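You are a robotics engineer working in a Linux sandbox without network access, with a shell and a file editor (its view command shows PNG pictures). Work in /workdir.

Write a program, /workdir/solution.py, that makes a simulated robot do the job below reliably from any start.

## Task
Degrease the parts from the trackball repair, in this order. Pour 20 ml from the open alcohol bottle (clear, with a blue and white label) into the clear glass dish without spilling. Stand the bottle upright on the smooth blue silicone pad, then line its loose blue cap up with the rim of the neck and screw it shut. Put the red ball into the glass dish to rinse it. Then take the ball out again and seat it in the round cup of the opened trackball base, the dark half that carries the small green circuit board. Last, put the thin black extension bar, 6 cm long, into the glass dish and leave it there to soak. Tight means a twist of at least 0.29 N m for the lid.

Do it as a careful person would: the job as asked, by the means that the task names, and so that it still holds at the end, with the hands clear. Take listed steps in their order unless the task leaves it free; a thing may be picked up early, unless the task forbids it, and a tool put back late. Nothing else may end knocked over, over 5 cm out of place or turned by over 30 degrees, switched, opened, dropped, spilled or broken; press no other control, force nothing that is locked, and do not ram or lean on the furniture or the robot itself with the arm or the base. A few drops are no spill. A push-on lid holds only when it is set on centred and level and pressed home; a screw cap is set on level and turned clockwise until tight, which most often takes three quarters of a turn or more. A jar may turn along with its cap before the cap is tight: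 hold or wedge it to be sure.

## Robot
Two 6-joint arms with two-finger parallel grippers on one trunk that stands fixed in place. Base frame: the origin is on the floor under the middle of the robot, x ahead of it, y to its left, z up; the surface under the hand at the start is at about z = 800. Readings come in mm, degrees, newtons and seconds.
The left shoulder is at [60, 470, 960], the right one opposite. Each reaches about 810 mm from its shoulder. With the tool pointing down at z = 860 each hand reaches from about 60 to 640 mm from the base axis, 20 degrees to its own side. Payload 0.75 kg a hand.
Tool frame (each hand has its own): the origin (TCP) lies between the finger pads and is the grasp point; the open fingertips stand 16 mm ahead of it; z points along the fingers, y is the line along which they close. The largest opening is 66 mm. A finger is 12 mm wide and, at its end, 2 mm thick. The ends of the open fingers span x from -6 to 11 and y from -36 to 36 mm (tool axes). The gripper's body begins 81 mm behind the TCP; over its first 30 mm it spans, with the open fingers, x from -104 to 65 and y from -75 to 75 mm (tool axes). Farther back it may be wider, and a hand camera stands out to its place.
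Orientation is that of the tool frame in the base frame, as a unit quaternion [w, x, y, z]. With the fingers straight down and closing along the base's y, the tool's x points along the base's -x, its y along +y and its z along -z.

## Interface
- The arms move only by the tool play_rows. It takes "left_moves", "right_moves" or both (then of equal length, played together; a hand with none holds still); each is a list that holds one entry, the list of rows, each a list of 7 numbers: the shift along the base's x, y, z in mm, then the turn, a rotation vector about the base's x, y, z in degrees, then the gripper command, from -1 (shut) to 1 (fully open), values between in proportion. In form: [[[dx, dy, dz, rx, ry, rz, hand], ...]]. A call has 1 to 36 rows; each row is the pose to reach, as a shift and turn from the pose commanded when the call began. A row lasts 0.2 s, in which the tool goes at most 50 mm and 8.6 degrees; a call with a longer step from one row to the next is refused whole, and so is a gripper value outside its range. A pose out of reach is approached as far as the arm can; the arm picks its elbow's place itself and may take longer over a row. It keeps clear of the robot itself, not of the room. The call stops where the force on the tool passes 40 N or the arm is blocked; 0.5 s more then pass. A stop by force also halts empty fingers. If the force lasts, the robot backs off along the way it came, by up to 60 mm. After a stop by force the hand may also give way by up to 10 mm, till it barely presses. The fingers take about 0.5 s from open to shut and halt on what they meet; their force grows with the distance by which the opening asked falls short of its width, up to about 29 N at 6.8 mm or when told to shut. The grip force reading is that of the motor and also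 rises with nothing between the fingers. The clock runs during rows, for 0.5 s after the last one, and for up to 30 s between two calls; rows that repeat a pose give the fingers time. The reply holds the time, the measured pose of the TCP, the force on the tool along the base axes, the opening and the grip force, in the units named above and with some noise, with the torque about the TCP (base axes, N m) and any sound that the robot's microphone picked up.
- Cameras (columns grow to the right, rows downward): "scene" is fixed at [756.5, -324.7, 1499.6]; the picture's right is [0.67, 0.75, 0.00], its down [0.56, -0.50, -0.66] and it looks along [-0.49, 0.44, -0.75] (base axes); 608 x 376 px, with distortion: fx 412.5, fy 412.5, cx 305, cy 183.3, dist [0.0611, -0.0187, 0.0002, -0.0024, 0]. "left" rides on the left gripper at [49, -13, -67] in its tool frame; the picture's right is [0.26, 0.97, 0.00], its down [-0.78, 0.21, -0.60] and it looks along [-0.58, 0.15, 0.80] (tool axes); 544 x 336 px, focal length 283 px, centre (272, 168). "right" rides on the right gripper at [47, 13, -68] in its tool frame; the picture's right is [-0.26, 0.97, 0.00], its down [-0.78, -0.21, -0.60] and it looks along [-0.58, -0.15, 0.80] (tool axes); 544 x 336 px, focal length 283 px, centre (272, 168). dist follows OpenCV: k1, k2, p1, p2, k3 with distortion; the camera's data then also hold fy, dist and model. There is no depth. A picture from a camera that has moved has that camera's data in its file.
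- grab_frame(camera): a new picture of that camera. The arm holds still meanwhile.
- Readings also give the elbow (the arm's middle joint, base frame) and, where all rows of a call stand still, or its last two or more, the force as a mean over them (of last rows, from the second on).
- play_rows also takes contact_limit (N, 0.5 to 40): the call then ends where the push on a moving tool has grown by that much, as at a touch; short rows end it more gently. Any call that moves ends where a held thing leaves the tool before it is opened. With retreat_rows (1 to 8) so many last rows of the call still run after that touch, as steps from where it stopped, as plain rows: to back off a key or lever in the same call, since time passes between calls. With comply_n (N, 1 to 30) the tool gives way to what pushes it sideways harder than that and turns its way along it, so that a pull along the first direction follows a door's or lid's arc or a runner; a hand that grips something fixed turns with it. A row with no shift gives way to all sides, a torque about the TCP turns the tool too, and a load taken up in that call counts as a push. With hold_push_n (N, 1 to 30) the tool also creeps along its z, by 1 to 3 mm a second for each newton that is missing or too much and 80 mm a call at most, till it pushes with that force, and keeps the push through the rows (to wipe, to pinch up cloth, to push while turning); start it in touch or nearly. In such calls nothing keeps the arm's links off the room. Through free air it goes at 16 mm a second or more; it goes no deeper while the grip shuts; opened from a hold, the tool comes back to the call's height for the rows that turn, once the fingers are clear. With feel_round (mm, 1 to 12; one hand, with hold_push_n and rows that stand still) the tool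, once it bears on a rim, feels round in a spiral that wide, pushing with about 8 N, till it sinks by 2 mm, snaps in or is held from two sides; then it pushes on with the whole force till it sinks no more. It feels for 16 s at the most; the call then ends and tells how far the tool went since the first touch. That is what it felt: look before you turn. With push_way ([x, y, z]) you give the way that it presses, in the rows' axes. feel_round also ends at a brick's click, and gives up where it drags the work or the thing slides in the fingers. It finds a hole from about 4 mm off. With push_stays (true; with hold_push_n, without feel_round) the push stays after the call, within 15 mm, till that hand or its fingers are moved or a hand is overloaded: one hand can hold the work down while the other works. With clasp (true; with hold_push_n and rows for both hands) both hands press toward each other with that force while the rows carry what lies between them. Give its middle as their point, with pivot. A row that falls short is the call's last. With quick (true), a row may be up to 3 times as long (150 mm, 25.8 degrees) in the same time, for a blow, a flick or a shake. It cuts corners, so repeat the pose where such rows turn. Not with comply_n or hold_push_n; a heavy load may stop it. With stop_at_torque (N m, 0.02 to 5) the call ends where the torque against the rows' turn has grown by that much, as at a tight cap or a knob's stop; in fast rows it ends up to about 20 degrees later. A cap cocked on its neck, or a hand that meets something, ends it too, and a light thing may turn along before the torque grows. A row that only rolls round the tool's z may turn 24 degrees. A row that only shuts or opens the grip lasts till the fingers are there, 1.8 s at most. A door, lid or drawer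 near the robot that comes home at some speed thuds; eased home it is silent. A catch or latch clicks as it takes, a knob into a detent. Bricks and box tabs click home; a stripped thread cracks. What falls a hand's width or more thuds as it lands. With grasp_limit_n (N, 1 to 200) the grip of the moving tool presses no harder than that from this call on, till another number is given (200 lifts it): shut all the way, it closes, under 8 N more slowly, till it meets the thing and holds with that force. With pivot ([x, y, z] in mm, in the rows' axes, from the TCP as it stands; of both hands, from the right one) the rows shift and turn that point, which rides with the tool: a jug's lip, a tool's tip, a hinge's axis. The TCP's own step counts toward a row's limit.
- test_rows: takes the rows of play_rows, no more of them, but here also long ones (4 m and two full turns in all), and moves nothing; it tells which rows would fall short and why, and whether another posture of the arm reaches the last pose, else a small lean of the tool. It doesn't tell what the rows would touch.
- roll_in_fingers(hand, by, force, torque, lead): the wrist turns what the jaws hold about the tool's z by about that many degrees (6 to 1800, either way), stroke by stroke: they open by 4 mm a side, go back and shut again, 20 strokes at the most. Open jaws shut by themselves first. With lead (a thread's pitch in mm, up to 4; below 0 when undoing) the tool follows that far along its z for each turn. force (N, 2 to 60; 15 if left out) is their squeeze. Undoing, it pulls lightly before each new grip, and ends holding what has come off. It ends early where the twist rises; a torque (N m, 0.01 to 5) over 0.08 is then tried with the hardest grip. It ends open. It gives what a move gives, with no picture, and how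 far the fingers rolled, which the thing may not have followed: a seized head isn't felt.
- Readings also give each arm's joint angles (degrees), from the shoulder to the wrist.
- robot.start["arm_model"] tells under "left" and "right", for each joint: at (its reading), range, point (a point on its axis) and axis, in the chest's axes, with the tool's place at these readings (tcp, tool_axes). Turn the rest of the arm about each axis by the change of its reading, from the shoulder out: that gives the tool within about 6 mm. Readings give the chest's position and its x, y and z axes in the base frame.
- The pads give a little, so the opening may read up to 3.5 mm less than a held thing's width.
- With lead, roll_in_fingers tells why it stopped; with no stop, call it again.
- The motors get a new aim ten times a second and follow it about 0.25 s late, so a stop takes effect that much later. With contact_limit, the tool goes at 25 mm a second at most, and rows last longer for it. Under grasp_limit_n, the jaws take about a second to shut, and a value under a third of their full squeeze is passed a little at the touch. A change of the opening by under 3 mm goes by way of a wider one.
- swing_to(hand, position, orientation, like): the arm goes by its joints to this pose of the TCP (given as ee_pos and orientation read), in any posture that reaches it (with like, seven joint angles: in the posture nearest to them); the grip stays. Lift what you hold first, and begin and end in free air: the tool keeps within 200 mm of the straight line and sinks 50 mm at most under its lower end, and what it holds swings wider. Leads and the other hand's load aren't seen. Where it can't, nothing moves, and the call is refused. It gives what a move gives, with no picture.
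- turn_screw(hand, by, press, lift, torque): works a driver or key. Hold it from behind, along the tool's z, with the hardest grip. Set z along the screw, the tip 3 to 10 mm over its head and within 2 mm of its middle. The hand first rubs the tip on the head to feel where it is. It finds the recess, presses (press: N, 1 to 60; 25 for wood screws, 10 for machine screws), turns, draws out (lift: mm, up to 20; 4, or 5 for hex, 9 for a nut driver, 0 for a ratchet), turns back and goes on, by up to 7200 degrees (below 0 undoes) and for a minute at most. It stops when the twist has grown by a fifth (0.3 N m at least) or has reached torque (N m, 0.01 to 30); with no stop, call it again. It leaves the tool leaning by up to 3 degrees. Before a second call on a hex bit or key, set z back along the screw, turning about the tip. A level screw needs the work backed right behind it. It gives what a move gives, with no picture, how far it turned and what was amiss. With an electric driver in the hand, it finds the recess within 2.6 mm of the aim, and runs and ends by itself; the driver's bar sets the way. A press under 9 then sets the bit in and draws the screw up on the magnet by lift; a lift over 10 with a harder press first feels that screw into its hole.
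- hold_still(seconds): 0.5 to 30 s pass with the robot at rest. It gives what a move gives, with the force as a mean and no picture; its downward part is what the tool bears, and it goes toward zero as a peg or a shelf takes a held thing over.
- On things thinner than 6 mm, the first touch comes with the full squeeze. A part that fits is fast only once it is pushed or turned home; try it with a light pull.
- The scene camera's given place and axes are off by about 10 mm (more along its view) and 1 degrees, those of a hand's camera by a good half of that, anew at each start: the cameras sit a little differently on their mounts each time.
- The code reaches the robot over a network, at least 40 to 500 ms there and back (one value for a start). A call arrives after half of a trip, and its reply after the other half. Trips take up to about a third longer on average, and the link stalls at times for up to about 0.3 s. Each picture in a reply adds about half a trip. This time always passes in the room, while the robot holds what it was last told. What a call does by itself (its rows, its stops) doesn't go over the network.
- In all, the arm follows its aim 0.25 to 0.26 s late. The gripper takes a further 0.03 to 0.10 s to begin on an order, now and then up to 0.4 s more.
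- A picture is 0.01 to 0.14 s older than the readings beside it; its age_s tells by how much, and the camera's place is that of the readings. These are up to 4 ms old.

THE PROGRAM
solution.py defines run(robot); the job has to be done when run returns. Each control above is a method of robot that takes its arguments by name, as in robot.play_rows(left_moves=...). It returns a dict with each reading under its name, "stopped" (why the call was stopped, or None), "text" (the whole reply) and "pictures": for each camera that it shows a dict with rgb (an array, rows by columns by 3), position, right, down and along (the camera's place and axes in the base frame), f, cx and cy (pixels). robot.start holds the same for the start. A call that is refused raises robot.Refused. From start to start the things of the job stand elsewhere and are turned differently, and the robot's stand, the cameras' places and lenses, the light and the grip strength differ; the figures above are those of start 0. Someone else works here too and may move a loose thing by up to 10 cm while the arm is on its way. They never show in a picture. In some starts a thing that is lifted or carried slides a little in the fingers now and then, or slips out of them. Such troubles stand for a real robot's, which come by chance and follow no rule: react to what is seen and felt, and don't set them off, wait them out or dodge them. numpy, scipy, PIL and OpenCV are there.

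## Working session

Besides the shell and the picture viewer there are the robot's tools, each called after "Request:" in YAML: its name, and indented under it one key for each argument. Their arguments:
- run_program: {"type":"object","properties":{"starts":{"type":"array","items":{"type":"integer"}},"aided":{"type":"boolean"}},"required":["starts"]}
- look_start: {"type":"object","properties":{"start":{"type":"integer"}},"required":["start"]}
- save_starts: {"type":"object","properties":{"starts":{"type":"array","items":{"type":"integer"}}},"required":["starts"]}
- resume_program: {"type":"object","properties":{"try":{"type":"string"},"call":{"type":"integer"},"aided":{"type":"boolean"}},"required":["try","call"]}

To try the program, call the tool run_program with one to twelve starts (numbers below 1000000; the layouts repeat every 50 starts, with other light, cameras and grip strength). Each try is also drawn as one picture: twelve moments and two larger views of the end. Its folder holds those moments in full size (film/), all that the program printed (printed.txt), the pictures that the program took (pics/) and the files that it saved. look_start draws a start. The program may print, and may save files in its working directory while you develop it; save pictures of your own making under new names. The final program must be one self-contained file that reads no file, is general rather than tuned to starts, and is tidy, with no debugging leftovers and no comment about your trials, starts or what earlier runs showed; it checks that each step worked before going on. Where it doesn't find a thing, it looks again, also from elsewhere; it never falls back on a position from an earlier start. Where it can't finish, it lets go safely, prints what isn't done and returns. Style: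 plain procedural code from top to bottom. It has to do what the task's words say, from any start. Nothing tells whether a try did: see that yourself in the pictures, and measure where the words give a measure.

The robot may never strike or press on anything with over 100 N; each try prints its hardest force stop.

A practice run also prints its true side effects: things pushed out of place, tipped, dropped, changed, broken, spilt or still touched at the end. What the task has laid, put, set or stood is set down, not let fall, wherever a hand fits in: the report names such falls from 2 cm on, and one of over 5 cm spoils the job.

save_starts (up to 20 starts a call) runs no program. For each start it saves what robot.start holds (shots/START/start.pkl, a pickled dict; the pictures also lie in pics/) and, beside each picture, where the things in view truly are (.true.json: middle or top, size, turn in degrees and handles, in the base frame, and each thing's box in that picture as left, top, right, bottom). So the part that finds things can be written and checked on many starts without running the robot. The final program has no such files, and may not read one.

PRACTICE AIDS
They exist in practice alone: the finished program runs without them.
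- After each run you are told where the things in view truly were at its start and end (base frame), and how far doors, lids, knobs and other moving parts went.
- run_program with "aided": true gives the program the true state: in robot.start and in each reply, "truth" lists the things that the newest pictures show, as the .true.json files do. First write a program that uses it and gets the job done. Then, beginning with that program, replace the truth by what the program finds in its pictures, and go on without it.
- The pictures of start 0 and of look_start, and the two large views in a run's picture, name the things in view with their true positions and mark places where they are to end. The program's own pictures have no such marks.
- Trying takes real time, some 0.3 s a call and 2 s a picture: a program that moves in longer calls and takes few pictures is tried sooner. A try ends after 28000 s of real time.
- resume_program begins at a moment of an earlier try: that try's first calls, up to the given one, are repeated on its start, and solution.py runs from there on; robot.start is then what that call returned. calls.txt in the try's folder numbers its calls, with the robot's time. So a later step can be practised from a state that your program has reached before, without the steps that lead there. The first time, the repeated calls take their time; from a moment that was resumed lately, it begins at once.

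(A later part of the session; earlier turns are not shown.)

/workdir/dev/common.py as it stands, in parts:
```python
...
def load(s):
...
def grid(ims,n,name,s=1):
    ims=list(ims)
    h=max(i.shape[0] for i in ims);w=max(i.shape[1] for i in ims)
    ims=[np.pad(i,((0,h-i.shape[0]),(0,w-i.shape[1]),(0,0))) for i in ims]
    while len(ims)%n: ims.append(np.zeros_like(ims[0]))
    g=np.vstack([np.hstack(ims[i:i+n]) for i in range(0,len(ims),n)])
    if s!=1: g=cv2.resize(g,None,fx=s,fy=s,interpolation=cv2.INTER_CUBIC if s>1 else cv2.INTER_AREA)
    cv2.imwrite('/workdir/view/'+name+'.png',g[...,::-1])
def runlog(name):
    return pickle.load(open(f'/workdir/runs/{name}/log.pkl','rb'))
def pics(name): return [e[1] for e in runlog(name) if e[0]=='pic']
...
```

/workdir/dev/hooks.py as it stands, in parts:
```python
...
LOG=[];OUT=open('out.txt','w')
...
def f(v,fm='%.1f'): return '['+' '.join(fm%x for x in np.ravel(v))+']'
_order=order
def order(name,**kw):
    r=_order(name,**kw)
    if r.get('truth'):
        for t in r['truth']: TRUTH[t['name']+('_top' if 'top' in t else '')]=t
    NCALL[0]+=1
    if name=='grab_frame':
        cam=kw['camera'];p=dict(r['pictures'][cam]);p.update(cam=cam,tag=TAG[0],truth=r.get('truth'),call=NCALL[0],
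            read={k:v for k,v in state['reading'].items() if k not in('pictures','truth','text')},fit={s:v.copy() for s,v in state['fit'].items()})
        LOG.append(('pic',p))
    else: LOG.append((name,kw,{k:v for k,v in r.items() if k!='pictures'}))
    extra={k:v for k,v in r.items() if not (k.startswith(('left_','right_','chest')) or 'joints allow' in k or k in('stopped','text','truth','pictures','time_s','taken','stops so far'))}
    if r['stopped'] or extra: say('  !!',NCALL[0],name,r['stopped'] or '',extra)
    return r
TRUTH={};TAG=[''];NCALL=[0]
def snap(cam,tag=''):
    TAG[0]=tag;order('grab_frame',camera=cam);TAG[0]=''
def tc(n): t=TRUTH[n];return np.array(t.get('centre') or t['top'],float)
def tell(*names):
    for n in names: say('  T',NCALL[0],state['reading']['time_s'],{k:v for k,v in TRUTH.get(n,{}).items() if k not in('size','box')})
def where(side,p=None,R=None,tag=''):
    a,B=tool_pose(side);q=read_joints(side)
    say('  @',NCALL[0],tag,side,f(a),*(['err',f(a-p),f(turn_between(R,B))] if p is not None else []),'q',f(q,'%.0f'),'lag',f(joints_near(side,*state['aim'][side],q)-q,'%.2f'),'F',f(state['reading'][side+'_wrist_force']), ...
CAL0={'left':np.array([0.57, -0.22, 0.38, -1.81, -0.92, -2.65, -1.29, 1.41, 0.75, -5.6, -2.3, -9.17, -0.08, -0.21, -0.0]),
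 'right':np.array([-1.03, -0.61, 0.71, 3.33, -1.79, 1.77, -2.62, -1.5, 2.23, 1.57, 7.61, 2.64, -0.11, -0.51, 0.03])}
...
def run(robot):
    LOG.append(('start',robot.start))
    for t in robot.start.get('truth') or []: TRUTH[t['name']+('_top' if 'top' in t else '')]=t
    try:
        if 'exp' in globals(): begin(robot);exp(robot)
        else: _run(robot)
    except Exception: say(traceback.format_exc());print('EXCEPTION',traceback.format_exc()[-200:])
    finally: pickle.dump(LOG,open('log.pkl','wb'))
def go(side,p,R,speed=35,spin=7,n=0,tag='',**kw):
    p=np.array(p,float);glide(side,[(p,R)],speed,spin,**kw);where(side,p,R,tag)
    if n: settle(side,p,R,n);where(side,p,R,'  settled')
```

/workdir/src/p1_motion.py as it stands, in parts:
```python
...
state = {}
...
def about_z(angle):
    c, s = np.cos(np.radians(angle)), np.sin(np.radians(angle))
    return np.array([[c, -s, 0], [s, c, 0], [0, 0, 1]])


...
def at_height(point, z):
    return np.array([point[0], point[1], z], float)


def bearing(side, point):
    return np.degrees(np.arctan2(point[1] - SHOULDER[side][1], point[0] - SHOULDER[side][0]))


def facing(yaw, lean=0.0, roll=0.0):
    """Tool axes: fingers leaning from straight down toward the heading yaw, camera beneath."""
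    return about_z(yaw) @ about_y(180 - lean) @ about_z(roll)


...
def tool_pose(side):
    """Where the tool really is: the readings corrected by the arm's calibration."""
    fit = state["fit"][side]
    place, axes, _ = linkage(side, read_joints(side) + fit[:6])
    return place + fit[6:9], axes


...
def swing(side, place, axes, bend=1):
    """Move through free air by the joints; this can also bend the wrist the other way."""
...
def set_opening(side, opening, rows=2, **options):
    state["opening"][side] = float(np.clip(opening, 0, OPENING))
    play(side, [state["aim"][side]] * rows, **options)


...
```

View /workdir/start0/pics/000_scene.png

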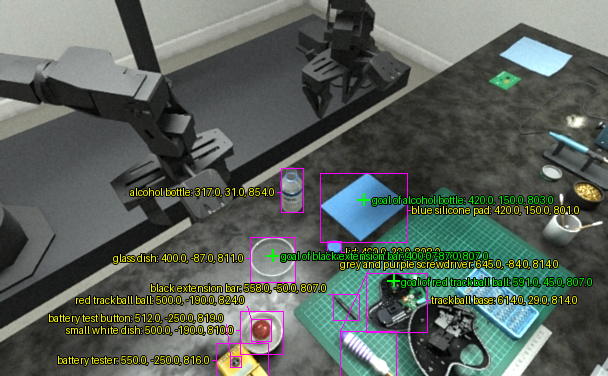

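```bash
cd /workdir; tail -22 runs/008_start0/calls.txt | cut -c1-150; cd dev; python3 -c "
from common import *
L=runlog('008_start0')
for i,e in enumerate(L):
    if i>=56 and e[0]!='pic':
        r=e[2];print(i,e[0],r['right_ee_pos'],r['right_wrist_force'],r['right_wrist_torque'],r['left_wrist_torque'])
P=pics('008_start0')
ims=[p['rgb'] for p in P if p['tag']=='on']
ims[0]=ims[0][::-1,::-1];ims[1]=ims[1][::-1,::-1]
s=ims[2][100:250,250:450]
grid([cv2.resize(ims[0],None,fx=1.5,fy=1.5,interpolation=cv2.INTER_CUBIC),cv2.resize(ims[1],None,fx=1.5,fy=1.5,interpolation=cv2.INTER_CUBIC),cv2.resize(s,None,fx=4,fy=4,interpolation=cv2.INTER_CUBIC)],2,'a')
print(L[-4][2]['text'][:1500])
"
```

```text
51 65.4 s grab_frame
52 65.8 s grab_frame
53 67.8 s play_rows
54 69.0 s play_rows
55 70.3 s play_rows
56 71.5 s play_rows
57 72.7 s play_rows
58 73.0 s grab_frame
59 73.4 s grab_frame
60 73.8 s grab_frame
61 75.4 s play_rows
62 77.0 s play_rows
63 78.6 s play_rows
64 80.5 s play_rows
65 82.5 s play_rows
66 82.8 s grab_frame
67 83.2 s grab_frame
68 83.6 s grab_frame
69 102.1 s roll_in_fingers
70 102.4 s grab_frame
71 102.8 s grab_frame
72 103.2 s grab_frame
56 play_rows [384.0, 123.6, 856.4] [-2.8, -8.0, 6.3] [-0.32, 0.17, 0.03] [0.06, -0.06, -0.01]
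57 play_rows [384.0, 123.7, 856.4] [-3.1, -7.5, 5.3] [-0.27, 0.15, 0.0] [-0.09, 0.07, -0.02]
61 play_rows [384.2, 123.7, 856.2] [-2.9, -7.1, 4.9] [0.34, -0.06, 0.04] [-0.38, 0.41, -0.09]
62 play_rows [384.3, 123.7, 856.0] [-2.7, -6.8, 4.2] [0.49, -0.17, 0.08] [-0.53, 0.6, -0.09]
63 play_rows [384.5, 123.6, 855.8] [-2.2, -6.5, 3.2] [1.15, -0.44, 0.17] [-1.01, 0.85, -0.19]
64 play_rows [384.7, 123.6, 855.8] [-3.3, -7.5, 3.0] [1.39, -0.58, 0.1] [-1.12, 1.0, -0.16]
65 play_rows [384.8, 123.6, 855.7] [-2.8, -8.1, 2.4] [1.57, -0.61, 0.06] [-1.36, 1.23, -0.11]
69 roll_in_fingers [384.7, 124.6, 856.2] [-2.6, -2.6, -0.9] [0.36, -0.06, -0.06] [0.12, 0.25, 0.01]Traceback (most recent call last):
  File "<string>", line 10, in <module>
    s=ims[2][100:250,250:450]
      ~~~^^^
IndexError: list index out of range
```

View /workdir/view/a.png

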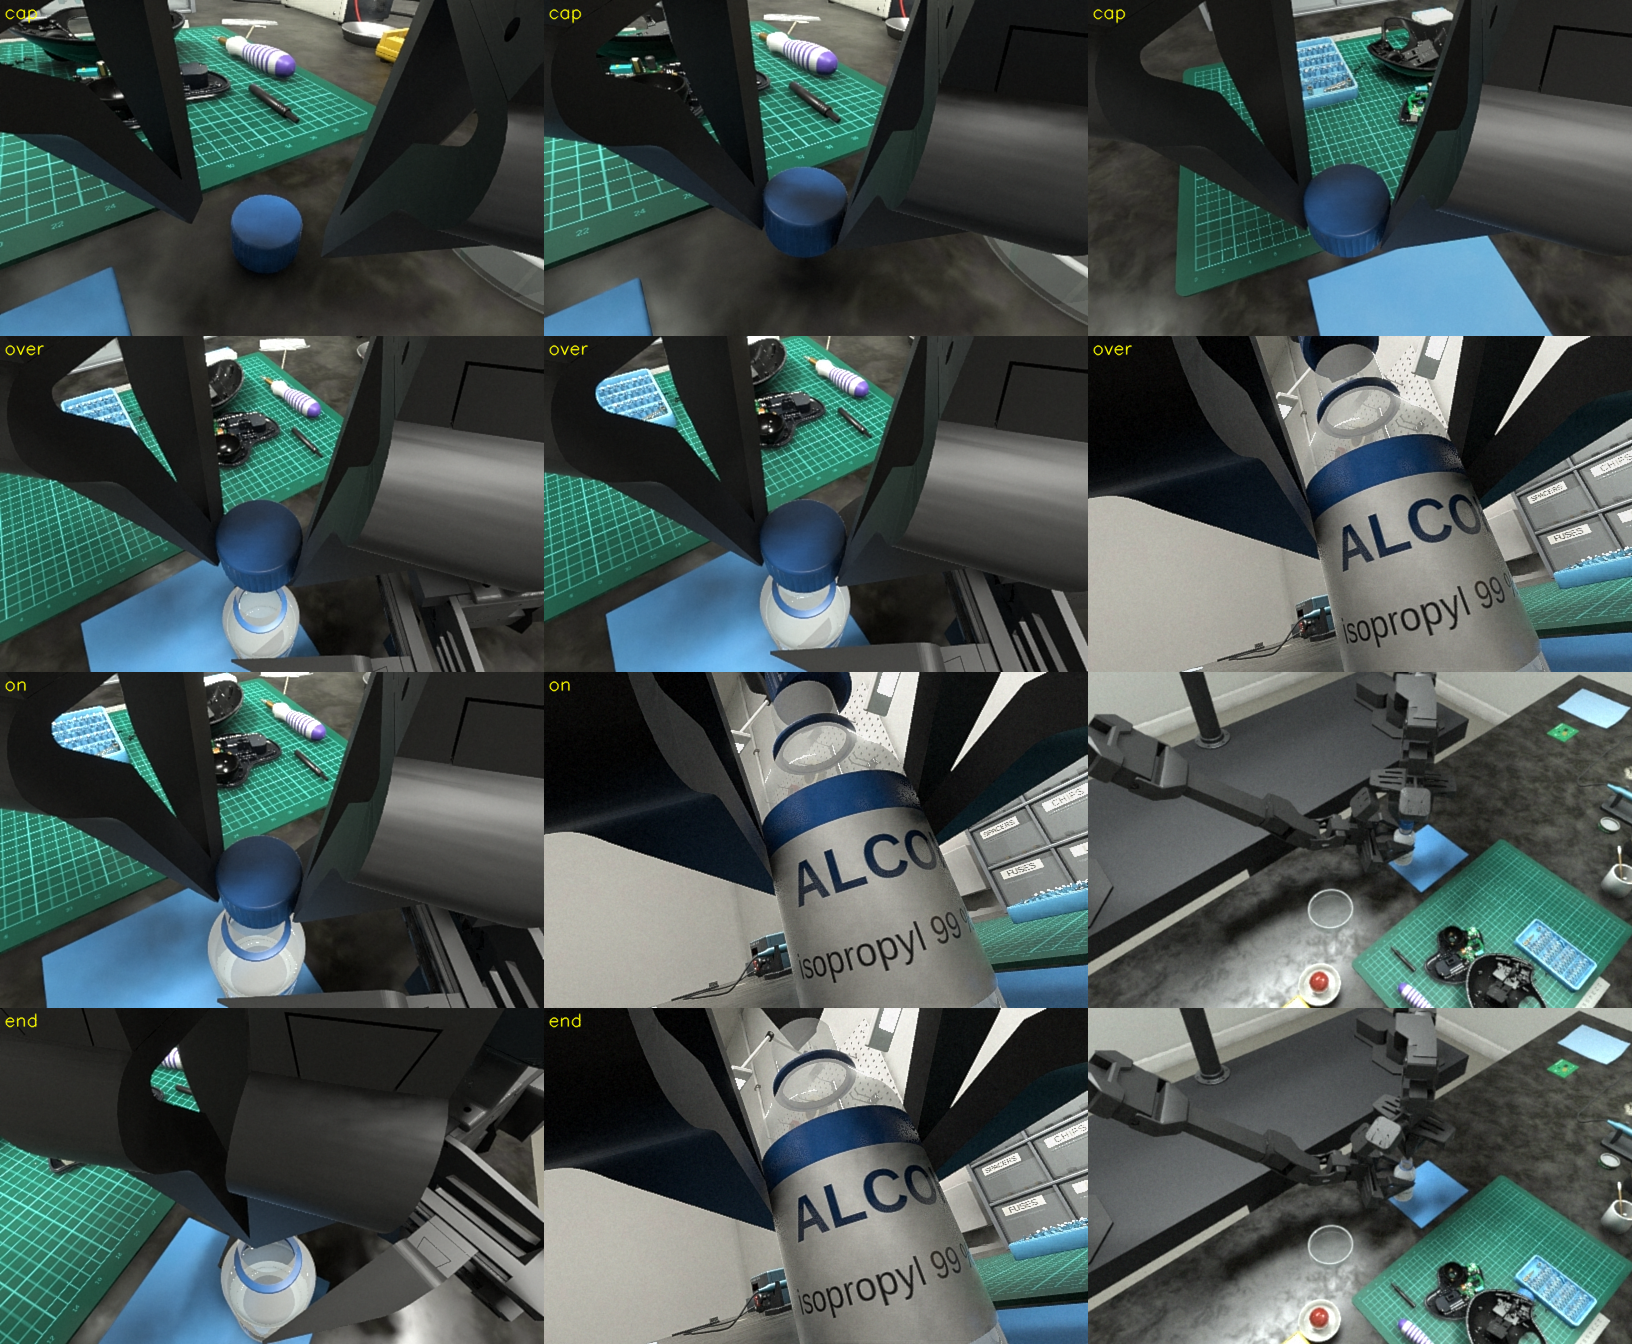

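```bash
cd /workdir/dev; python3 - <<'E'
s=open('hooks.py').read()
s=s.replace("""def order(name,**kw):
    r=_order(name,**kw)
""","""import copy,os
STATES={}
def order(name,**kw):
    STATES[NCALL[0]]=pickle.dumps(({k:v for k,v in state.items() if k not in('robot','reading','views','map')},{k:v for k,v in state['reading'].items() if k not in('pictures','truth','text')},TRUTH))
    r=_order(name,**kw)
""")
s=s.replace("finally: pickle.dump(LOG,open('log.pkl','wb'))","finally: pickle.dump(LOG,open('log.pkl','wb'));pickle.dump(STATES,open('states.pkl','wb'))")
s+='''def restore(runname,call):
    st,rd,tr=pickle.loads(pickle.load(open('/workdir/runs/%s/states.pkl'%runname,'rb'))[call])
    state.update(st);TRUTH.update(tr);NCALL[0]=call
    if 'time_s' not in state['reading']: state['reading']=rd
'''
s=s.replace("'F',f(state['reading'][side+'_wrist_force']),","'F',f(state['reading'][side+'_wrist_force']),'M',f(state['reading'][side+'_wrist_torque'],'%.2f'),")
open('hooks.py','w').write(s)
E
cat > e5.py <<'E'
def exp(robot):
    state['fit']=CAL0
    b=tc('alcohol bottle');d=tc('glass dish');c=tc('lid')
    a=bearing('left',c);R=facing(a,15);g=at_height(c,809)-R[:,2]*10
    swing('left',g+[0,0,70]-20*R[:,2],R);set_opening('left',46)
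    go('left',g-25*R[:,2],R,n=1.5)
    go('left',g,R,8,n=1.2);set_opening('left',0);where('left',g,R)
    go('left',g+[0,0,25],R,15)
    s=np.array([455,195,812.]);R2=facing(bearing('left',s),15);g2=s-R2[:,2]*10
    go('left',g2+[0,0,20],R2);go('left',g2-[0,0,1],R2,6,free=False);tell('lid');set_opening('left',46);tell('lid')
    go('left',g2+[0,0,40],R2);snap('left','cap');c=tc('lid');R3=facing(bearing('left',c),0);g3=at_height(c,824)
    go('left',g3+[0,0,25],R3,n=1.5);go('left',g3,R3,8,n=1.2);set_opening('left',0);where('left',g3,R3);tell('lid')
    go('left',g3+[0,0,130],R3,25);snap('left','cap');tell('lid')
    R=facing(bearing('right',b),73);g=at_height(b,863)
    swing('right',g-70*R[:,2]+[0,0,30],R,-1)
    go('right',at_height(g-60*R[:,2],868),R,n=2);go('right',g,R,12,n=1.5);set_opening('right',0);where('right',g,R);snap('right','held');tell('alcohol bottle')
    go('right',g+[0,0,25],R,15)
    s=np.array([395,112,866.]);R=facing(bearing('right',s),73)
    go('right',s+[0,0,20],R,20,n=1.5);go('right',s-[0,0,2],R,5,free=False);tell('alcohol bottle')
    set_opening('right',66);tell('alcohol bottle')
    b=tc('alcohol bottle');R=facing(bearing('right',s),85);g=at_height(b,869)-4*R[:,2]
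    go('right',g,R,10,4,n=1);set_opening('right',0);where('right',g,R);snap('right','hold');tell('alcohol bottle')
    b=tc('alcohol bottle');R=facing(bearing('left',b)+90,0)
    go('left',at_height(b,965),R);snap('scene','over')
    go('left',at_height(b,942),R,8,n=0.8);snap('left','over');snap('right','over');tell('lid','alcohol bottle')
    for z in (935,930,926,921,916,912,908):
        go('left',at_height(b,z),R,4,free=False);tell('lid')
    snap('left','on');snap('right','on');snap('scene','on');tell('lid','alcohol bottle');where('right')
E
cat ../src/p1_motion.py hooks.py e5.py > ../solution.py
```

```text
(no output)
```

Request:
run_program:
  starts: [0]
  aided: true

```text
start 0: the program ran to its end; ended at 89 s after 64 calls; force stops 0; side effects: alcohol is still touched; alcohol/cap is still touched; picture: runs/009_start0/film.png
truly, at the start (base frame, mm): alcohol bottle middle [317.0, 31.0, 854.0], turned 1.0 degrees; glass dish middle [400.0, -87.0, 811.0], turned -70.0 degrees; blue silicone pad top [420.0, 150.0, 803.0], turned -90.0 degrees; red trackball ball middle [500.0, -190.0, 824.0], turned -90.0 degrees; trackball's ball cup top [591.0, 45.0, 807.0], turned -90.0 degrees; black extension bar middle [558.0, -50.0, 807.0], turned -90.0 degrees; blue silicone pad middle [420.0, 150.0, 801.0], turned -90.0 degrees; small white dish middle [500.0, -190.0, 810.0], turned -90.0 degrees; battery test button middle [512.0, -250.0, 819.0], slid to -0.0 (shut 0.0, open 2.0); lid middle [460.0, 20.0, 808.0], turned -90.0 degrees; battery tester middle [550.0, -250.0, 816.0], turned -90.0 degrees; cooling fan rotor middle [560.0, -390.0, 810.0], turned to -0.0 degrees (shut 0.0, open 360.0); small cooling fan middle [560.0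, -390.0, 809.0], turned -90.0 degrees; grey and purple screwdriver middle [645.0, -84.0, 814.0], turned 97.0 degrees; trackball base middle [614.0, 29.0, 814.0], turned -90.0 degrees; steel screw dish middle [665.0, -285.0, 809.0], turned -90.0 degrees
truly, at the end (base frame, mm): alcohol bottle middle [396.0, 112.0, 857.0], turned -3.0 degrees; glass dish middle [400.0, -87.0, 811.0], turned -70.0 degrees; blue silicone pad top [421.0, 152.0, 803.0], turned -90.0 degrees; red trackball ball middle [500.0, -190.0, 824.0], turned -90.0 degrees; trackball's ball cup top [591.0, 45.0, 807.0], turned -90.0 degrees; black extension bar middle [558.0, -50.0, 807.0], turned -90.0 degrees; lid middle [395.0, 112.0, 909.0], turned -7.0 degrees; blue silicone pad middle [421.0, 152.0, 801.0], turned -90.0 degrees; trackball base middle [614.0, 29.0, 814.0], turned -90.0 degrees; green grid mat middle [651.0, 99.0, 801.0], turned -90.0 degrees; crocodile clip jaw middle [685.0, 147.0, 816.0], turned to -0.0 degrees (shut 0.0, open 24.0); small nut socket middle [685.0, 178.0, 815.0], turned -90.0 degrees; scroll wheel middle [702.0, 68.0, 821.0], turned to 0.0 degrees (shut 0.0, open 360.0); grey and purple screwdriver middle [645.0, -84.0, 814.0], turned 97.0 degrees; 3.2 mm cross screwdriver bit middle [702.0, 130.0, 815.0], turned -90.0 degrees; 1.9 mm cross screwdriver bit middle [702.0, 138.0, 815.0], turned -90.0 degrees
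truly, parts that move: battery test button slides from 0 (shut) to 2 (open) mm: -0 at the start, -0 to -0 on the way, -0 at the end; cooling fan rotor turns from 0 (shut) to 360 (open) degrees: -0 at the start, -0 to -0 on the way, -0 at the end; scroll wheel turns from 0 (shut) to 360 (open) degrees: 0 at the start, 0 to 0 on the way, 0 at the end; crocodile clip jaw turns from 0 (shut) to 24 (open) degrees: -0 at the start, -0 to -0 on the way, -0 at the end
```

```bash
cd /workdir/dev; tail -36 ../runs/009_start0/out.txt | cut -c1-230; python3 -c "
from common import *
P=pics('009_start0')
ims=[(p['rgb'][::-1,::-1] if p['cam']!='scene' else cv2.resize(p['rgb'][80:248,200:472],None,fx=2,fy=2)) for p in P if p['tag'] in('on','over')]
grid(ims,3,'a')
"
```

```text
  @ 29  right [317.9 30.0 859.4] err [0.9 -1.0 -3.6] [-0.3 0.6 -0.4] q [64 35 114 -3 -39 -1] lag [-0.15 -0.23 -0.69 -0.34 0.06 0.10] F [-4.9 -11.1 5.9] M [0.29 -0.15 0.08] gap 65.9
  @ 33   settled right [317.1 31.5 862.8] err [0.1 0.5 -0.2] [-0.1 -0.2 -0.0] q [64 35 113 -3 -40 -2] lag [0.03 -2.48 -0.60 -0.29 -0.29 0.13] F [1.3 -1.2 -8.2] M [-0.41 0.14 0.04] gap 65.9
  @ 34  right [315.8 32.6 864.6] err [-1.2 1.6 1.6] [0.4 -0.3 0.4] q [64 35 113 -4 -40 -1] lag [0.02 -2.43 -0.61 0.35 0.06 -0.33] F [-0.2 1.5 -0.9] M [-0.19 0.04 -0.03] gap 40.6
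  T 35 50.2 {'name': 'alcohol bottle', 'centre': [314.0, 33.0, 855.0], 'yaw': 1.0, 'tilt': 0, 'foot_top_z': [801.0, 909.0]}
  @ 36  right [314.9 29.5 883.4] err [-2.1 -1.5 -4.6] [-0.8 0.4 0.5] q [64 31 114 -5 -36 -1] lag [-0.03 -2.48 0.07 0.64 -0.31 -0.55] F [5.1 12.1 -11.5] M [0.32 -0.24 0.12] gap 40.6
  @ 37  right [395.9 110.0 880.9] err [0.9 -2.0 -5.1] [-0.3 0.3 -0.0] q [61 45 85 -4 -21 -1] lag [0.02 -0.44 -0.93 0.83 0.03 -0.56] F [-8.8 -14.6 4.8] M [0.30 -0.28 0.07] gap 40.6
  @ 41   settled right [395.7 112.4 886.7] err [0.7 0.4 0.7] [0.2 0.1 -0.1] q [61 45 84 -4 -21 -1] lag [0.15 -3.00 -0.54 0.68 -0.57 -0.32] F [-0.6 -0.6 -8.8] M [0.03 0.00 -0.02] gap 40.6
  @ 42  right [397.2 112.4 866.8] err [2.2 0.4 2.8] [0.3 -0.3 -0.4] q [61 48 84 -3 -23 -2] lag [0.14 -0.24 -0.51 -0.30 -0.49 0.37] F [-6.9 -14.0 8.8] M [-0.46 0.21 0.06] gap 40.6
  T 42 61.3 {'name': 'alcohol bottle', 'centre': [395.0, 112.0, 857.0], 'yaw': -3.0, 'tilt': 0, 'foot_top_z': [803.0, 911.0]}
  T 43 62.7 {'name': 'alcohol bottle', 'centre': [395.0, 112.0, 857.0], 'yaw': -3.0, 'tilt': 0, 'foot_top_z': [803.0, 911.0]}
  @ 44  right [394.2 107.3 868.7] err [1.2 -1.2 -0.6] [-0.1 0.1 -0.5] q [61 51 87 -3 -41 -2] lag [0.10 -0.26 0.07 -0.13 -0.59 0.01] F [2.8 2.7 5.5] M [-0.37 0.15 0.05] gap 65.9
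  @ 45   settled right [393.8 108.6 869.5] err [0.8 0.1 0.2] [0.0 -0.1 -0.3] q [61 51 86 -3 -41 -2] lag [0.07 -0.36 -0.56 -0.51 -0.51 0.36] F [-7.0 -13.4 7.0] M [0.16 0.00 -0.07] gap 65.9
  @ 46  right [393.3 109.4 870.0] err [0.2 0.9 0.6] [0.2 -0.3 0.0] q [61 51 86 -4 -41 -2] lag [0.07 -0.47 -0.43 -0.14 -0.28 0.15] F [-5.5 -9.9 5.6] M [0.21 -0.24 0.09] gap 41.3
  T 47 67.4 {'name': 'alcohol bottle', 'centre': [394.0, 113.0, 857.0], 'yaw': -2.0, 'tilt': 2, 'foot_top_z': [803.0, 912.0]}
  @ 48  left [393.9 112.4 966.9] err [-0.1 -0.6 1.9] [-0.1 0.2 0.2] q [-47 28 68 2 85 -87] lag [-0.23 -0.38 -0.72 0.06 0.10 -0.20] F [-13.7 14.9 -4.5] M [0.03 -0.08 -0.08] gap 26.1
  @ 50  left [393.2 112.0 941.8] err [-0.8 -1.0 -0.2] [-0.1 0.0 -0.2] q [-48 29 72 2 80 -87] lag [-0.12 -0.33 0.07 0.24 -0.14 0.00] F [3.2 -4.1 5.3] M [0.16 0.25 0.08] gap 26.1
  @ 52   settled left [394.3 112.6 941.6] err [0.3 -0.4 -0.4] [0.0 0.2 0.1] q [-47 29 71 2 81 -87] lag [-0.21 -0.58 -0.60 0.27 0.04 -0.26] F [-12.3 15.4 -3.5] M [-0.17 0.01 -0.01] gap 26.1
  T 54 75.9 {'name': 'lid', 'centre': [394.0, 112.0, 928.0], 'yaw': -7.0, 'tilt': 1, 'foot_top_z': [920.0, 937.0]}
  T 54 75.9 {'name': 'alcohol bottle', 'centre': [394.0, 114.0, 857.0], 'yaw': -2.0, 'tilt': 1, 'foot_top_z': [803.0, 912.0]}
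  @ 55  left [393.5 113.2 936.3] err [-0.5 0.2 1.3] [0.0 0.2 0.1] q [-47 29 72 2 80 -87] lag [-0.24 -0.48 0.29 0.26 -0.59 -0.22] F [3.3 -2.9 6.0] M [0.20 0.23 0.02] gap 26.1
  T 55 78.2 {'name': 'lid', 'centre': [393.0, 113.0, 923.0], 'yaw': -7.0, 'tilt': 1, 'foot_top_z': [915.0, 931.0]}
  @ 56  left [393.6 113.1 929.8] err [-0.4 0.1 -0.2] [0.1 0.1 0.1] q [-47 29 73 2 79 -87] lag [-0.20 -0.37 0.10 0.15 -0.30 -0.01] F [1.5 -2.1 5.5] M [0.21 0.33 0.01] gap 26.1
  T 56 79.6 {'name': 'lid', 'centre': [393.0, 113.0, 916.0], 'yaw': -7.0, 'tilt': 1, 'foot_top_z': [908.0, 925.0]}
  @ 57  left [393.7 113.3 926.2] err [-0.3 0.3 0.2] [0.1 0.1 -0.1] q [-47 29 73 2 78 -87] lag [-0.17 -0.33 0.12 0.14 -0.35 0.11] F [3.3 -2.1 6.5] M [0.21 0.33 0.06] gap 26.1
  T 57 80.8 {'name': 'lid', 'centre': [393.0, 113.0, 913.0], 'yaw': -7.0, 'tilt': 1, 'foot_top_z': [904.0, 921.0]}
  @ 58  left [394.1 112.9 923.0] err [0.1 -0.1 2.0] [-0.0 0.1 -0.2] q [-47 30 74 2 77 -87] lag [-0.20 -0.28 0.38 0.18 -0.56 -0.33] F [8.3 -8.1 11.7] M [0.12 0.26 -0.02] gap 26.1
  T 58 82.2 {'name': 'lid', 'centre': [394.0, 113.0, 910.0], 'yaw': -7.0, 'tilt': 1, 'foot_top_z': [901.0, 918.0]}
  @ 59  left [394.3 112.7 922.8] err [0.3 -0.3 6.8] [-0.2 -0.2 -0.2] q [-47 30 74 2 77 -87] lag [-0.19 0.13 0.64 0.06 -0.93 -0.42] F [8.1 -7.8 17.6] M [0.30 0.61 -0.02] gap 26.1
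  T 59 83.6 {'name': 'lid', 'centre': [394.0, 113.0, 909.0], 'yaw': -7.0, 'tilt': 1, 'foot_top_z': [901.0, 918.0]}
  @ 60  left [394.6 112.6 922.6] err [0.6 -0.4 10.6] [-0.4 -0.5 -0.2] q [-47 29 74 2 76 -87] lag [-0.14 0.52 0.74 -0.06 -1.05 -0.44] F [6.3 -6.1 21.6] M [0.47 0.73 -0.01] gap 26.1
  T 60 85.2 {'name': 'lid', 'centre': [394.0, 112.0, 909.0], 'yaw': -7.0, 'tilt': 1, 'foot_top_z': [901.0, 917.0]}
  @ 61  left [395.2 112.1 922.3] err [1.2 -0.9 14.3] [-1.0 -1.0 -0.2] q [-47 29 75 2 75 -87] lag [-0.14 1.11 0.46 -0.17 -0.61 -0.39] F [5.0 -3.8 22.5] M [0.49 0.82 0.00] gap 26.1
  T 61 87.0 {'name': 'lid', 'centre': [395.0, 112.0, 909.0], 'yaw': -7.0, 'tilt': 1, 'foot_top_z': [901.0, 917.0]}
  T 64 87.0 {'name': 'lid', 'centre': [395.0, 112.0, 909.0], 'yaw': -7.0, 'tilt': 1, 'foot_top_z': [901.0, 917.0]}
  T 64 87.0 {'name': 'alcohol bottle', 'centre': [396.0, 112.0, 857.0], 'yaw': -2.0, 'tilt': 1, 'foot_top_z': [802.0, 911.0]}
  @ 64  right [395.5 109.1 869.1] q [61 51 86 -3 -41 -1] lag [0.24 -0.69 -0.13 -0.19 -0.40 -0.50] F [0.0 -4.2 5.4] M [-0.13 0.06 0.07] gap 41.3
```

View /workdir/view/a.png

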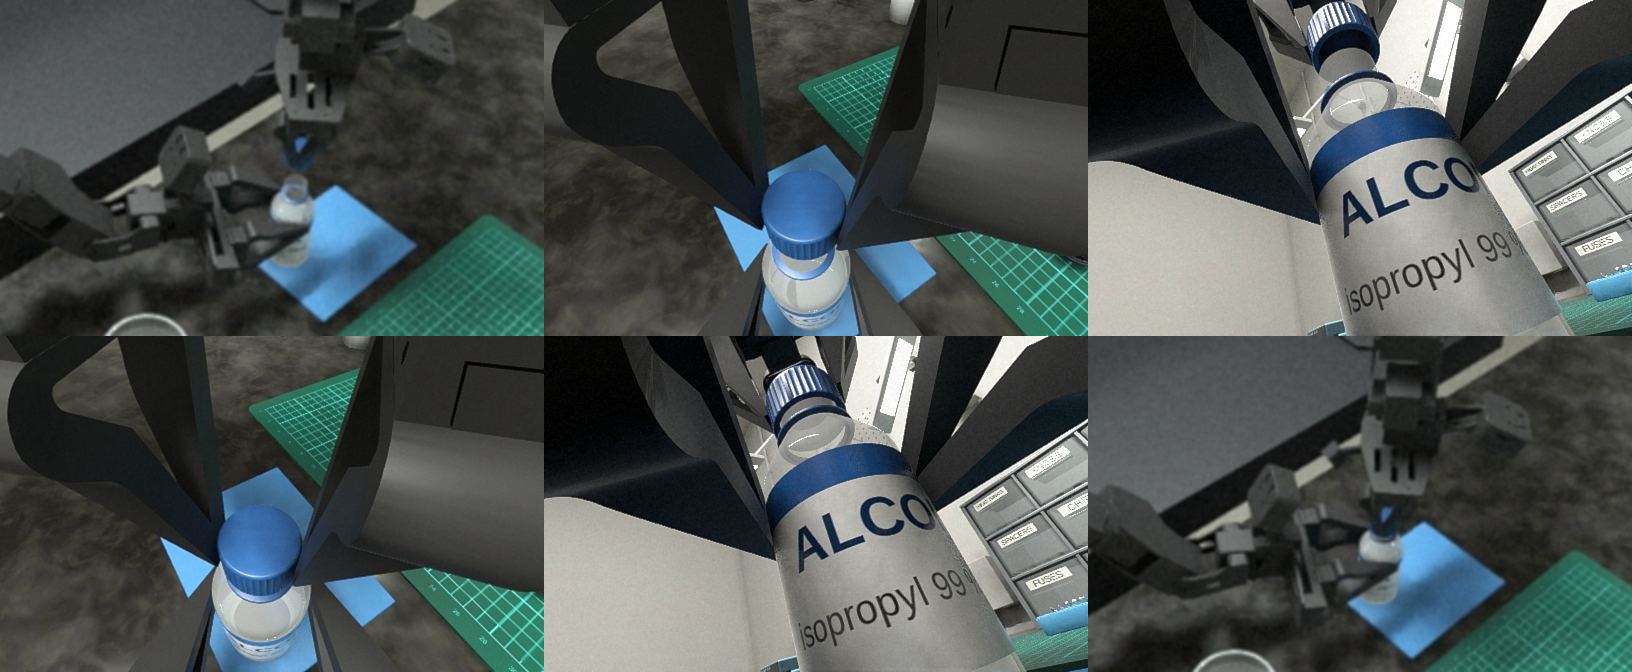

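```bash
cd /workdir/dev; cat > e6.py <<'E'
def exp(robot):
    restore('009_start0',58)
    b,R=tool_pose('left');b=b-[0,0,4]
    for k in range(1,9):
        go('left',b-[0,0,k*0.25],about_z(-30*k)@R,4,free=False);snap('right','t');tell('lid','alcohol bottle');where('right')
    set_opening('left',36);tell('lid');p=tool_pose('left')[0]
    go('left',p,about_z(-120)@R);go('left',p,R,n=1);set_opening('left',0);tell('lid')
    b=tool_pose('left')[0]-[0,0,2]
    for k in range(1,9):
        go('left',b-[0,0,k*0.25],about_z(-30*k)@R,4,free=False);snap('right','t');tell('lid','alcohol bottle');where('right')
        if abs(state['reading']['left_wrist_torque'][2])>0.9: break
    snap('left','on');snap('right','on');snap('scene','on');tell('lid','alcohol bottle');where('right')
E
cat ../src/p1_motion.py hooks.py e6.py > ../solution.py
```

```text
(no output)
```

Request:
resume_program:
  try: "009_start0"
  call: 58
  aided: true

```text
start 0: the program ran to its end; ended at 140 s after 43 calls; force stops 0; side effects: alcohol is still touched; alcohol/cap is still touched; picture: runs/010_start0/film.png
truly, at the start (base frame, mm): alcohol bottle middle [317.0, 31.0, 854.0], turned 1.0 degrees; glass dish middle [400.0, -87.0, 811.0], turned -70.0 degrees; blue silicone pad top [420.0, 150.0, 803.0], turned -90.0 degrees; red trackball ball middle [500.0, -190.0, 824.0], turned -90.0 degrees; trackball's ball cup top [591.0, 45.0, 807.0], turned -90.0 degrees; black extension bar middle [558.0, -50.0, 807.0], turned -90.0 degrees; blue silicone pad middle [420.0, 150.0, 801.0], turned -90.0 degrees; small white dish middle [500.0, -190.0, 810.0], turned -90.0 degrees; battery test button middle [512.0, -250.0, 819.0], slid to -0.0 (shut 0.0, open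 2.0); lid middle [460.0, 20.0, 808.0], turned -90.0 degrees; battery tester middle [550.0, -250.0, 816.0], turned -90.0 degrees; cooling fan rotor middle [560.0, -390.0, 810.0], turned to -0.0 degrees (shut 0.0, open 360.0); small cooling fan middle [560.0, -390.0, 809.0], turned -90.0 degrees; grey and purple screwdriver middle [645.0, -84.0, 814.0], turned 97.0 degrees; trackball base middle [614.0, 29.0, 814.0], turned -90.0 degrees; steel screw dish middle [665.0, -285.0, 809.0], turned -90.0 degrees
truly, at the end (base frame, mm): alcohol bottle middle [387.0, 105.0, 859.0], turned -20.0 degrees; glass dish middle [400.0, -87.0, 811.0], turned -70.0 degrees; blue silicone pad top [416.0, 147.0, 803.0], turned -89.0 degrees; red trackball ball middle [500.0, -190.0, 824.0], turned -90.0 degrees; trackball's ball cup top [591.0, 45.0, 807.0], turned -90.0 degrees; black extension bar middle [558.0, -50.0, 807.0], turned -90.0 degrees; lid middle [398.0, 122.0, 905.0], turned 67.0 degrees; blue silicone pad middle [416.0, 147.0, 801.0], turned -89.0 degrees; trackball base middle [614.0, 29.0, 814.0], turned -90.0 degrees; green grid mat middle [651.0, 99.0, 801.0], turned -90.0 degrees; crocodile clip jaw middle [685.0, 147.0, 816.0], turned to -0.0 degrees (shut 0.0, open 24.0); small nut socket middle [685.0, 178.0, 815.0], turned -90.0 degrees; scroll wheel middle [702.0, 68.0, 821.0], turned to 0.0 degrees (shut 0.0, open 360.0); grey and purple screwdriver middle [645.0, -84.0, 814.0], turned 97.0 degrees; 3.2 mm cross screwdriver bit middle [702.0, 130.0, 815.0], turned -90.0 degrees; 1.9 mm cross screwdriver bit middle [702.0, 138.0, 815.0], turned -90.0 degrees
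truly, parts that move: battery test button slides from 0 (shut) to 2 (open) mm: -0 at the start, -0 to -0 on the way, -0 at the end; cooling fan rotor turns from 0 (shut) to 360 (open) degrees: -0 at the start, -0 to -0 on the way, -0 at the end; scroll wheel turns from 0 (shut) to 360 (open) degrees: 0 at the start, 0 to 0 on the way, 0 at the end; crocodile clip jaw turns from 0 (shut) to 24 (open) degrees: -0 at the start, -0 to -0 on the way, -0 at the end
```

```bash
cd /workdir; d=$(ls -d runs/* | tail -1); echo $d; cat $d/out.txt | sed -e 's/lag \[[^]]*\]//' -e "s/'name': //" | cut -c1-200
```

```text
runs/010_start0
  @ 59  left [394.1 112.8 922.2] err [-0.0 0.0 3.7] [0.0 -0.2 0.0] q [-48 30 74 2 77 -57]  F [7.0 -6.9 14.7] M [0.31 0.56 0.18] gap 26.1
  T 60 84.2 {'lid', 'centre': [394.0, 113.0, 909.0], 'yaw': -37.0, 'tilt': 1, 'foot_top_z': [901.0, 917.0]}
  T 60 84.2 {'alcohol bottle', 'centre': [394.0, 113.0, 857.0], 'yaw': -2.0, 'tilt': 1, 'foot_top_z': [802.0, 911.0]}
  @ 60  right [394.1 109.8 869.5] q [61 51 86 -3 -41 -1]  F [-2.1 -3.5 3.3] M [-0.08 0.10 -0.04] gap 41.3
  @ 61  left [394.4 112.9 922.3] err [0.3 0.1 4.1] [-0.1 -0.3 0.2] q [-47 30 74 2 77 -27]  F [7.0 -5.7 13.2] M [0.35 0.46 0.15] gap 26.1
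  T 62 86.7 {'lid', 'centre': [394.0, 113.0, 909.0], 'yaw': -67.0, 'tilt': 1, 'foot_top_z': [900.0, 917.0]}
  T 62 86.7 {'alcohol bottle', 'centre': [394.0, 113.0, 857.0], 'yaw': -2.0, 'tilt': 1, 'foot_top_z': [803.0, 911.0]}
  @ 62  right [394.3 109.7 869.5] q [61 51 86 -4 -41 -1]  F [-1.2 -3.5 3.8] M [-0.06 0.02 0.00] gap 41.3
  @ 63  left [394.6 113.2 922.1] err [0.5 0.4 4.1] [-0.1 -0.2 0.2] q [-47 30 74 2 77 3]  F [-1.2 3.8 8.9] M [0.23 0.32 0.13] gap 26.1
  T 64 89.1 {'lid', 'centre': [394.0, 113.0, 908.0], 'yaw': -97.0, 'tilt': 1, 'foot_top_z': [900.0, 916.0]}
  T 64 89.1 {'alcohol bottle', 'centre': [394.0, 113.0, 857.0], 'yaw': -2.0, 'tilt': 0, 'foot_top_z': [803.0, 911.0]}
  @ 64  right [394.4 109.8 869.6] q [61 51 86 -3 -41 -1]  F [-0.5 -2.3 3.5] M [0.00 0.01 -0.05] gap 41.3
  @ 65  left [394.6 113.1 921.7] err [0.5 0.3 4.0] [-0.1 -0.2 0.1] q [-47 30 74 2 77 33]  F [2.9 -2.5 11.3] M [0.28 0.37 0.15] gap 26.1
  T 66 91.6 {'lid', 'centre': [394.0, 113.0, 908.0], 'yaw': -127.0, 'tilt': 0, 'foot_top_z': [900.0, 916.0]}
  T 66 91.6 {'alcohol bottle', 'centre': [394.0, 113.0, 857.0], 'yaw': -2.0, 'tilt': 0, 'foot_top_z': [803.0, 911.0]}
  @ 66  right [394.5 109.9 869.4] q [61 51 86 -3 -41 -1]  F [-2.0 -1.9 3.3] M [-0.05 0.06 -0.11] gap 41.3
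  @ 67  left [394.7 113.3 921.3] err [0.6 0.4 3.8] [-0.1 -0.2 0.2] q [-47 30 74 2 77 63]  F [6.2 -5.7 14.3] M [0.49 0.24 0.06] gap 26.1
  T 68 94.0 {'lid', 'centre': [394.0, 113.0, 908.0], 'yaw': -157.0, 'tilt': 0, 'foot_top_z': [899.0, 916.0]}
  T 68 94.0 {'alcohol bottle', 'centre': [394.0, 113.0, 857.0], 'yaw': -2.0, 'tilt': 0, 'foot_top_z': [803.0, 911.0]}
  @ 68  right [394.5 109.8 869.4] q [61 51 86 -3 -41 -1]  F [-0.7 -3.2 3.0] M [0.00 0.05 0.02] gap 41.3
  @ 69  left [394.9 113.4 920.6] err [0.8 0.5 3.4] [-0.0 -0.2 0.0] q [-47 30 74 2 77 93]  F [6.0 -5.8 13.1] M [0.59 0.25 0.05] gap 26.1
  T 70 96.5 {'lid', 'centre': [394.0, 113.0, 907.0], 'yaw': 173.0, 'tilt': 1, 'foot_top_z': [899.0, 915.0]}
  T 70 96.5 {'alcohol bottle', 'centre': [395.0, 113.0, 857.0], 'yaw': -2.0, 'tilt': 0, 'foot_top_z': [803.0, 911.0]}
  @ 70  right [394.7 109.8 869.4] q [61 51 86 -3 -41 -1]  F [-1.0 -2.9 3.9] M [-0.05 0.03 -0.05] gap 41.3
  @ 71  left [395.0 113.4 920.3] err [0.9 0.5 3.3] [-0.1 -0.3 0.2] q [-47 30 74 2 76 123]  F [6.4 -4.6 13.5] M [0.52 0.28 0.08] gap 26.1
  T 72 98.9 {'lid', 'centre': [394.0, 113.0, 907.0], 'yaw': 143.0, 'tilt': 1, 'foot_top_z': [899.0, 915.0]}
  T 72 98.9 {'alcohol bottle', 'centre': [395.0, 113.0, 857.0], 'yaw': -2.0, 'tilt': 0, 'foot_top_z': [803.0, 911.0]}
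  @ 72  right [394.8 109.8 869.4] q [61 51 86 -3 -41 -2]  F [0.2 -2.7 3.1] M [-0.03 -0.01 0.00] gap 41.3
  @ 73  left [395.1 113.4 920.0] err [1.0 0.5 3.3] [-0.0 -0.3 0.1] q [-47 30 74 2 77 153]  F [4.3 -3.1 10.3] M [0.51 0.11 0.05] gap 26.1
  T 74 101.4 {'lid', 'centre': [394.0, 113.0, 907.0], 'yaw': 113.0, 'tilt': 0, 'foot_top_z': [898.0, 915.0]}
  T 74 101.4 {'alcohol bottle', 'centre': [395.0, 113.0, 857.0], 'yaw': -2.0, 'tilt': 0, 'foot_top_z': [803.0, 911.0]}
  @ 74  right [394.8 109.8 869.5] q [61 51 86 -3 -41 -2]  F [-1.2 -1.8 3.8] M [-0.04 0.03 -0.03] gap 41.3
  T 75 103.0 {'lid', 'centre': [394.0, 113.0, 907.0], 'yaw': 112.0, 'tilt': 0, 'foot_top_z': [899.0, 915.0]}
  @ 76  left [392.0 112.7 915.3] err [-2.0 -0.1 -1.5] [0.2 0.1 -0.1] q [-48 30 75 2 76 33]  F [-11.8 13.1 -3.0] M [-0.30 -0.16 -0.01] gap 36.3
  @ 77  left [396.0 112.4 918.1] err [2.0 -0.3 1.3] [-0.3 0.0 0.0] q [-47 30 74 2 77 -87]  F [-10.0 9.8 -3.7] M [-0.17 -0.12 -0.07] gap 36.3
  @ 81   settled left [395.3 113.1 917.6] err [1.3 0.3 0.8] [-0.0 -0.3 0.2] q [-47 30 74 2 76 -87]  F [2.5 -3.7 -4.9] M [0.14 0.00 -0.05] gap 36.3
  T 82 118.5 {'lid', 'centre': [395.0, 113.0, 907.0], 'yaw': 113.0, 'tilt': 0, 'foot_top_z': [899.0, 915.0]}
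  @ 83  left [396.0 112.8 917.8] err [0.5 -0.5 2.0] [-0.5 -0.1 1.8] q [-47 30 74 1 76 -59]  F [-5.7 4.1 1.3] M [0.09 -0.07 0.46] gap 26.1
  T 84 120.5 {'lid', 'centre': [394.0, 112.0, 907.0], 'yaw': 90.0, 'tilt': 0, 'foot_top_z': [899.0, 915.0]}
  T 84 120.5 {'alcohol bottle', 'centre': [394.0, 112.0, 857.0], 'yaw': -6.0, 'tilt': 0, 'foot_top_z': [803.0, 911.0]}
  @ 84  right [394.7 110.1 869.6] q [61 51 86 -3 -41 -2]  F [0.9 1.0 2.9] M [0.20 -0.14 -0.41] gap 41.0
  @ 85  left [392.4 108.7 917.5] err [-3.0 -4.5 2.0] [-0.5 0.2 1.8] q [-48 30 74 1 77 -29]  F [-11.7 9.7 -0.3] M [-0.30 -0.20 0.65] gap 26.1
  T 86 123.5 {'lid', 'centre': [389.0, 109.0, 906.0], 'yaw': 65.0, 'tilt': 0, 'foot_top_z': [898.0, 914.0]}
  T 86 123.5 {'alcohol bottle', 'centre': [389.0, 109.0, 857.0], 'yaw': -19.0, 'tilt': 0, 'foot_top_z': [803.0, 911.0]}
  @ 86  right [392.7 111.5 869.6] q [61 51 86 -4 -41 -1]  F [0.0 1.9 2.1] M [-0.05 -0.09 -0.45] gap 39.4
  @ 87  left [392.4 106.0 917.5] err [-3.0 -7.3 2.3] [-1.3 0.2 2.4] q [-48 30 74 1 76 0]  F [3.2 -12.6 7.5] M [0.12 0.14 0.76] gap 26.1
  T 88 125.9 {'lid', 'centre': [386.0, 111.0, 907.0], 'yaw': 64.0, 'tilt': 2, 'foot_top_z': [898.0, 915.0]}
  T 88 125.9 {'alcohol bottle', 'centre': [387.0, 110.0, 857.0], 'yaw': -20.0, 'tilt': 2, 'foot_top_z': [802.0, 912.0]}
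  @ 88  right [390.7 112.7 869.7] q [61 51 86 -4 -41 -3]  F [0.0 4.3 1.0] M [-0.11 -0.29 -0.59] gap 39.4
  @ 89  left [387.5 100.2 918.2] err [-7.9 -13.0 3.2] [-1.9 0.5 1.5] q [-48 30 74 0 76 31]  F [1.8 -16.1 5.4] M [-0.59 -0.09 0.65] gap 23.8
  T 90 128.4 {'lid', 'centre': [383.0, 114.0, 907.0], 'yaw': 65.0, 'tilt': 3, 'foot_top_z': [898.0, 916.0]}
  T 90 128.4 {'alcohol bottle', 'centre': [384.0, 112.0, 858.0], 'yaw': -20.0, 'tilt': 3, 'foot_top_z': [802.0, 913.0]}
  @ 90  right [387.7 114.7 870.0] q [61 51 86 -4 -41 -3]  F [1.7 8.7 -0.2] M [-0.22 -0.42 -0.44] gap 39.4
  @ 91  left [379.6 95.6 919.5] err [-15.8 -17.7 4.7] [-2.2 1.0 -1.4] q [-49 30 74 -0 76 63]  F [5.8 -27.8 11.0] M [0.06 0.47 0.09] gap 12.1
  T 92 130.8 {'lid', 'centre': [386.0, 116.0, 907.0], 'yaw': 66.0, 'tilt': 6, 'foot_top_z': [898.0, 917.0]}
  T 92 130.8 {'alcohol bottle', 'centre': [385.0, 111.0, 858.0], 'yaw': -19.0, 'tilt': 6, 'foot_top_z': [802.0, 914.0]}
  @ 92  right [388.5 114.8 870.2] q [61 51 86 -4 -41 -2]  F [5.5 12.8 1.0] M [-0.05 -0.11 0.05] gap 39.4
  !! 93 play_rows stopped in row 1 (left hand): the held thing left the tool; the commanded pose is now the measured one {'stopped in row 1 (left hand)': 'the held thing left the tool; the commanded p
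  @ 93  left [380.4 96.3 919.0] err [-15.0 -16.9 4.5] [-1.8 1.2 28.4] q [-49 30 74 -0 76 63]  F [5.5 -7.9 3.7] M [0.18 0.30 0.01] gap 0.0
  T 94 132.3 {'lid', 'centre': [388.0, 119.0, 908.0], 'yaw': 66.0, 'tilt': 10, 'foot_top_z': [897.0, 918.0]}
  T 94 132.3 {'alcohol bottle', 'centre': [385.0, 111.0, 859.0], 'yaw': -19.0, 'tilt': 10, 'foot_top_z': [801.0, 916.0]}
  @ 94  right [388.8 114.8 870.3] q [61 51 86 -4 -41 -2]  F [-0.1 0.7 0.2] M [-0.20 0.06 -0.02] gap 39.4
  @ 95  left [387.5 104.7 923.0] err [-7.9 -8.6 8.8] [-1.7 1.5 -1.1] q [-48 30 73 -0 77 124]  F [-5.9 -3.4 1.9] M [-0.27 0.02 0.11] gap 0.0
  T 96 135.6 {'lid', 'centre': [400.0, 121.0, 905.0], 'yaw': 67.0, 'tilt': 24, 'foot_top_z': [892.0, 919.0]}
  T 96 135.6 {'alcohol bottle', 'centre': [389.0, 104.0, 860.0], 'yaw': -20.0, 'tilt': 24, 'foot_top_z': [800.0, 920.0]}
  @ 96  right [395.4 110.6 869.5] q [61 51 86 -3 -41 -1]  F [2.5 2.8 -1.0] M [0.04 0.04 0.07] gap 39.4
  @ 97  left [390.6 109.0 922.9] err [-4.8 -4.3 8.9] [-1.1 1.5 -0.3] q [-47 30 73 -0 78 154]  F [-10.9 5.2 2.0] M [-0.14 0.00 0.04] gap 0.0
  T 98 138.1 {'lid', 'centre': [398.0, 122.0, 905.0], 'yaw': 67.0, 'tilt': 24, 'foot_top_z': [891.0, 919.0]}
  T 98 138.1 {'alcohol bottle', 'centre': [387.0, 105.0, 860.0], 'yaw': -20.0, 'tilt': 24, 'foot_top_z': [799.0, 920.0]}
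  @ 98  right [393.6 111.7 869.4] q [61 51 86 -4 -41 -1]  F [2.4 1.6 -1.8] M [0.24 0.00 -0.04] gap 39.4
  T 101 138.1 {'lid', 'centre': [398.0, 122.0, 905.0], 'yaw': 67.0, 'tilt': 24, 'foot_top_z': [891.0, 918.0]}
  T 101 138.1 {'alcohol bottle', 'centre': [387.0, 105.0, 859.0], 'yaw': -20.0, 'tilt': 24, 'foot_top_z': [799.0, 919.0]}
  @ 101  right [393.6 111.7 869.4] q [61 51 86 -4 -41 -1]  F [2.4 1.6 -1.8] M [0.24 0.00 -0.04] gap 39.4
```

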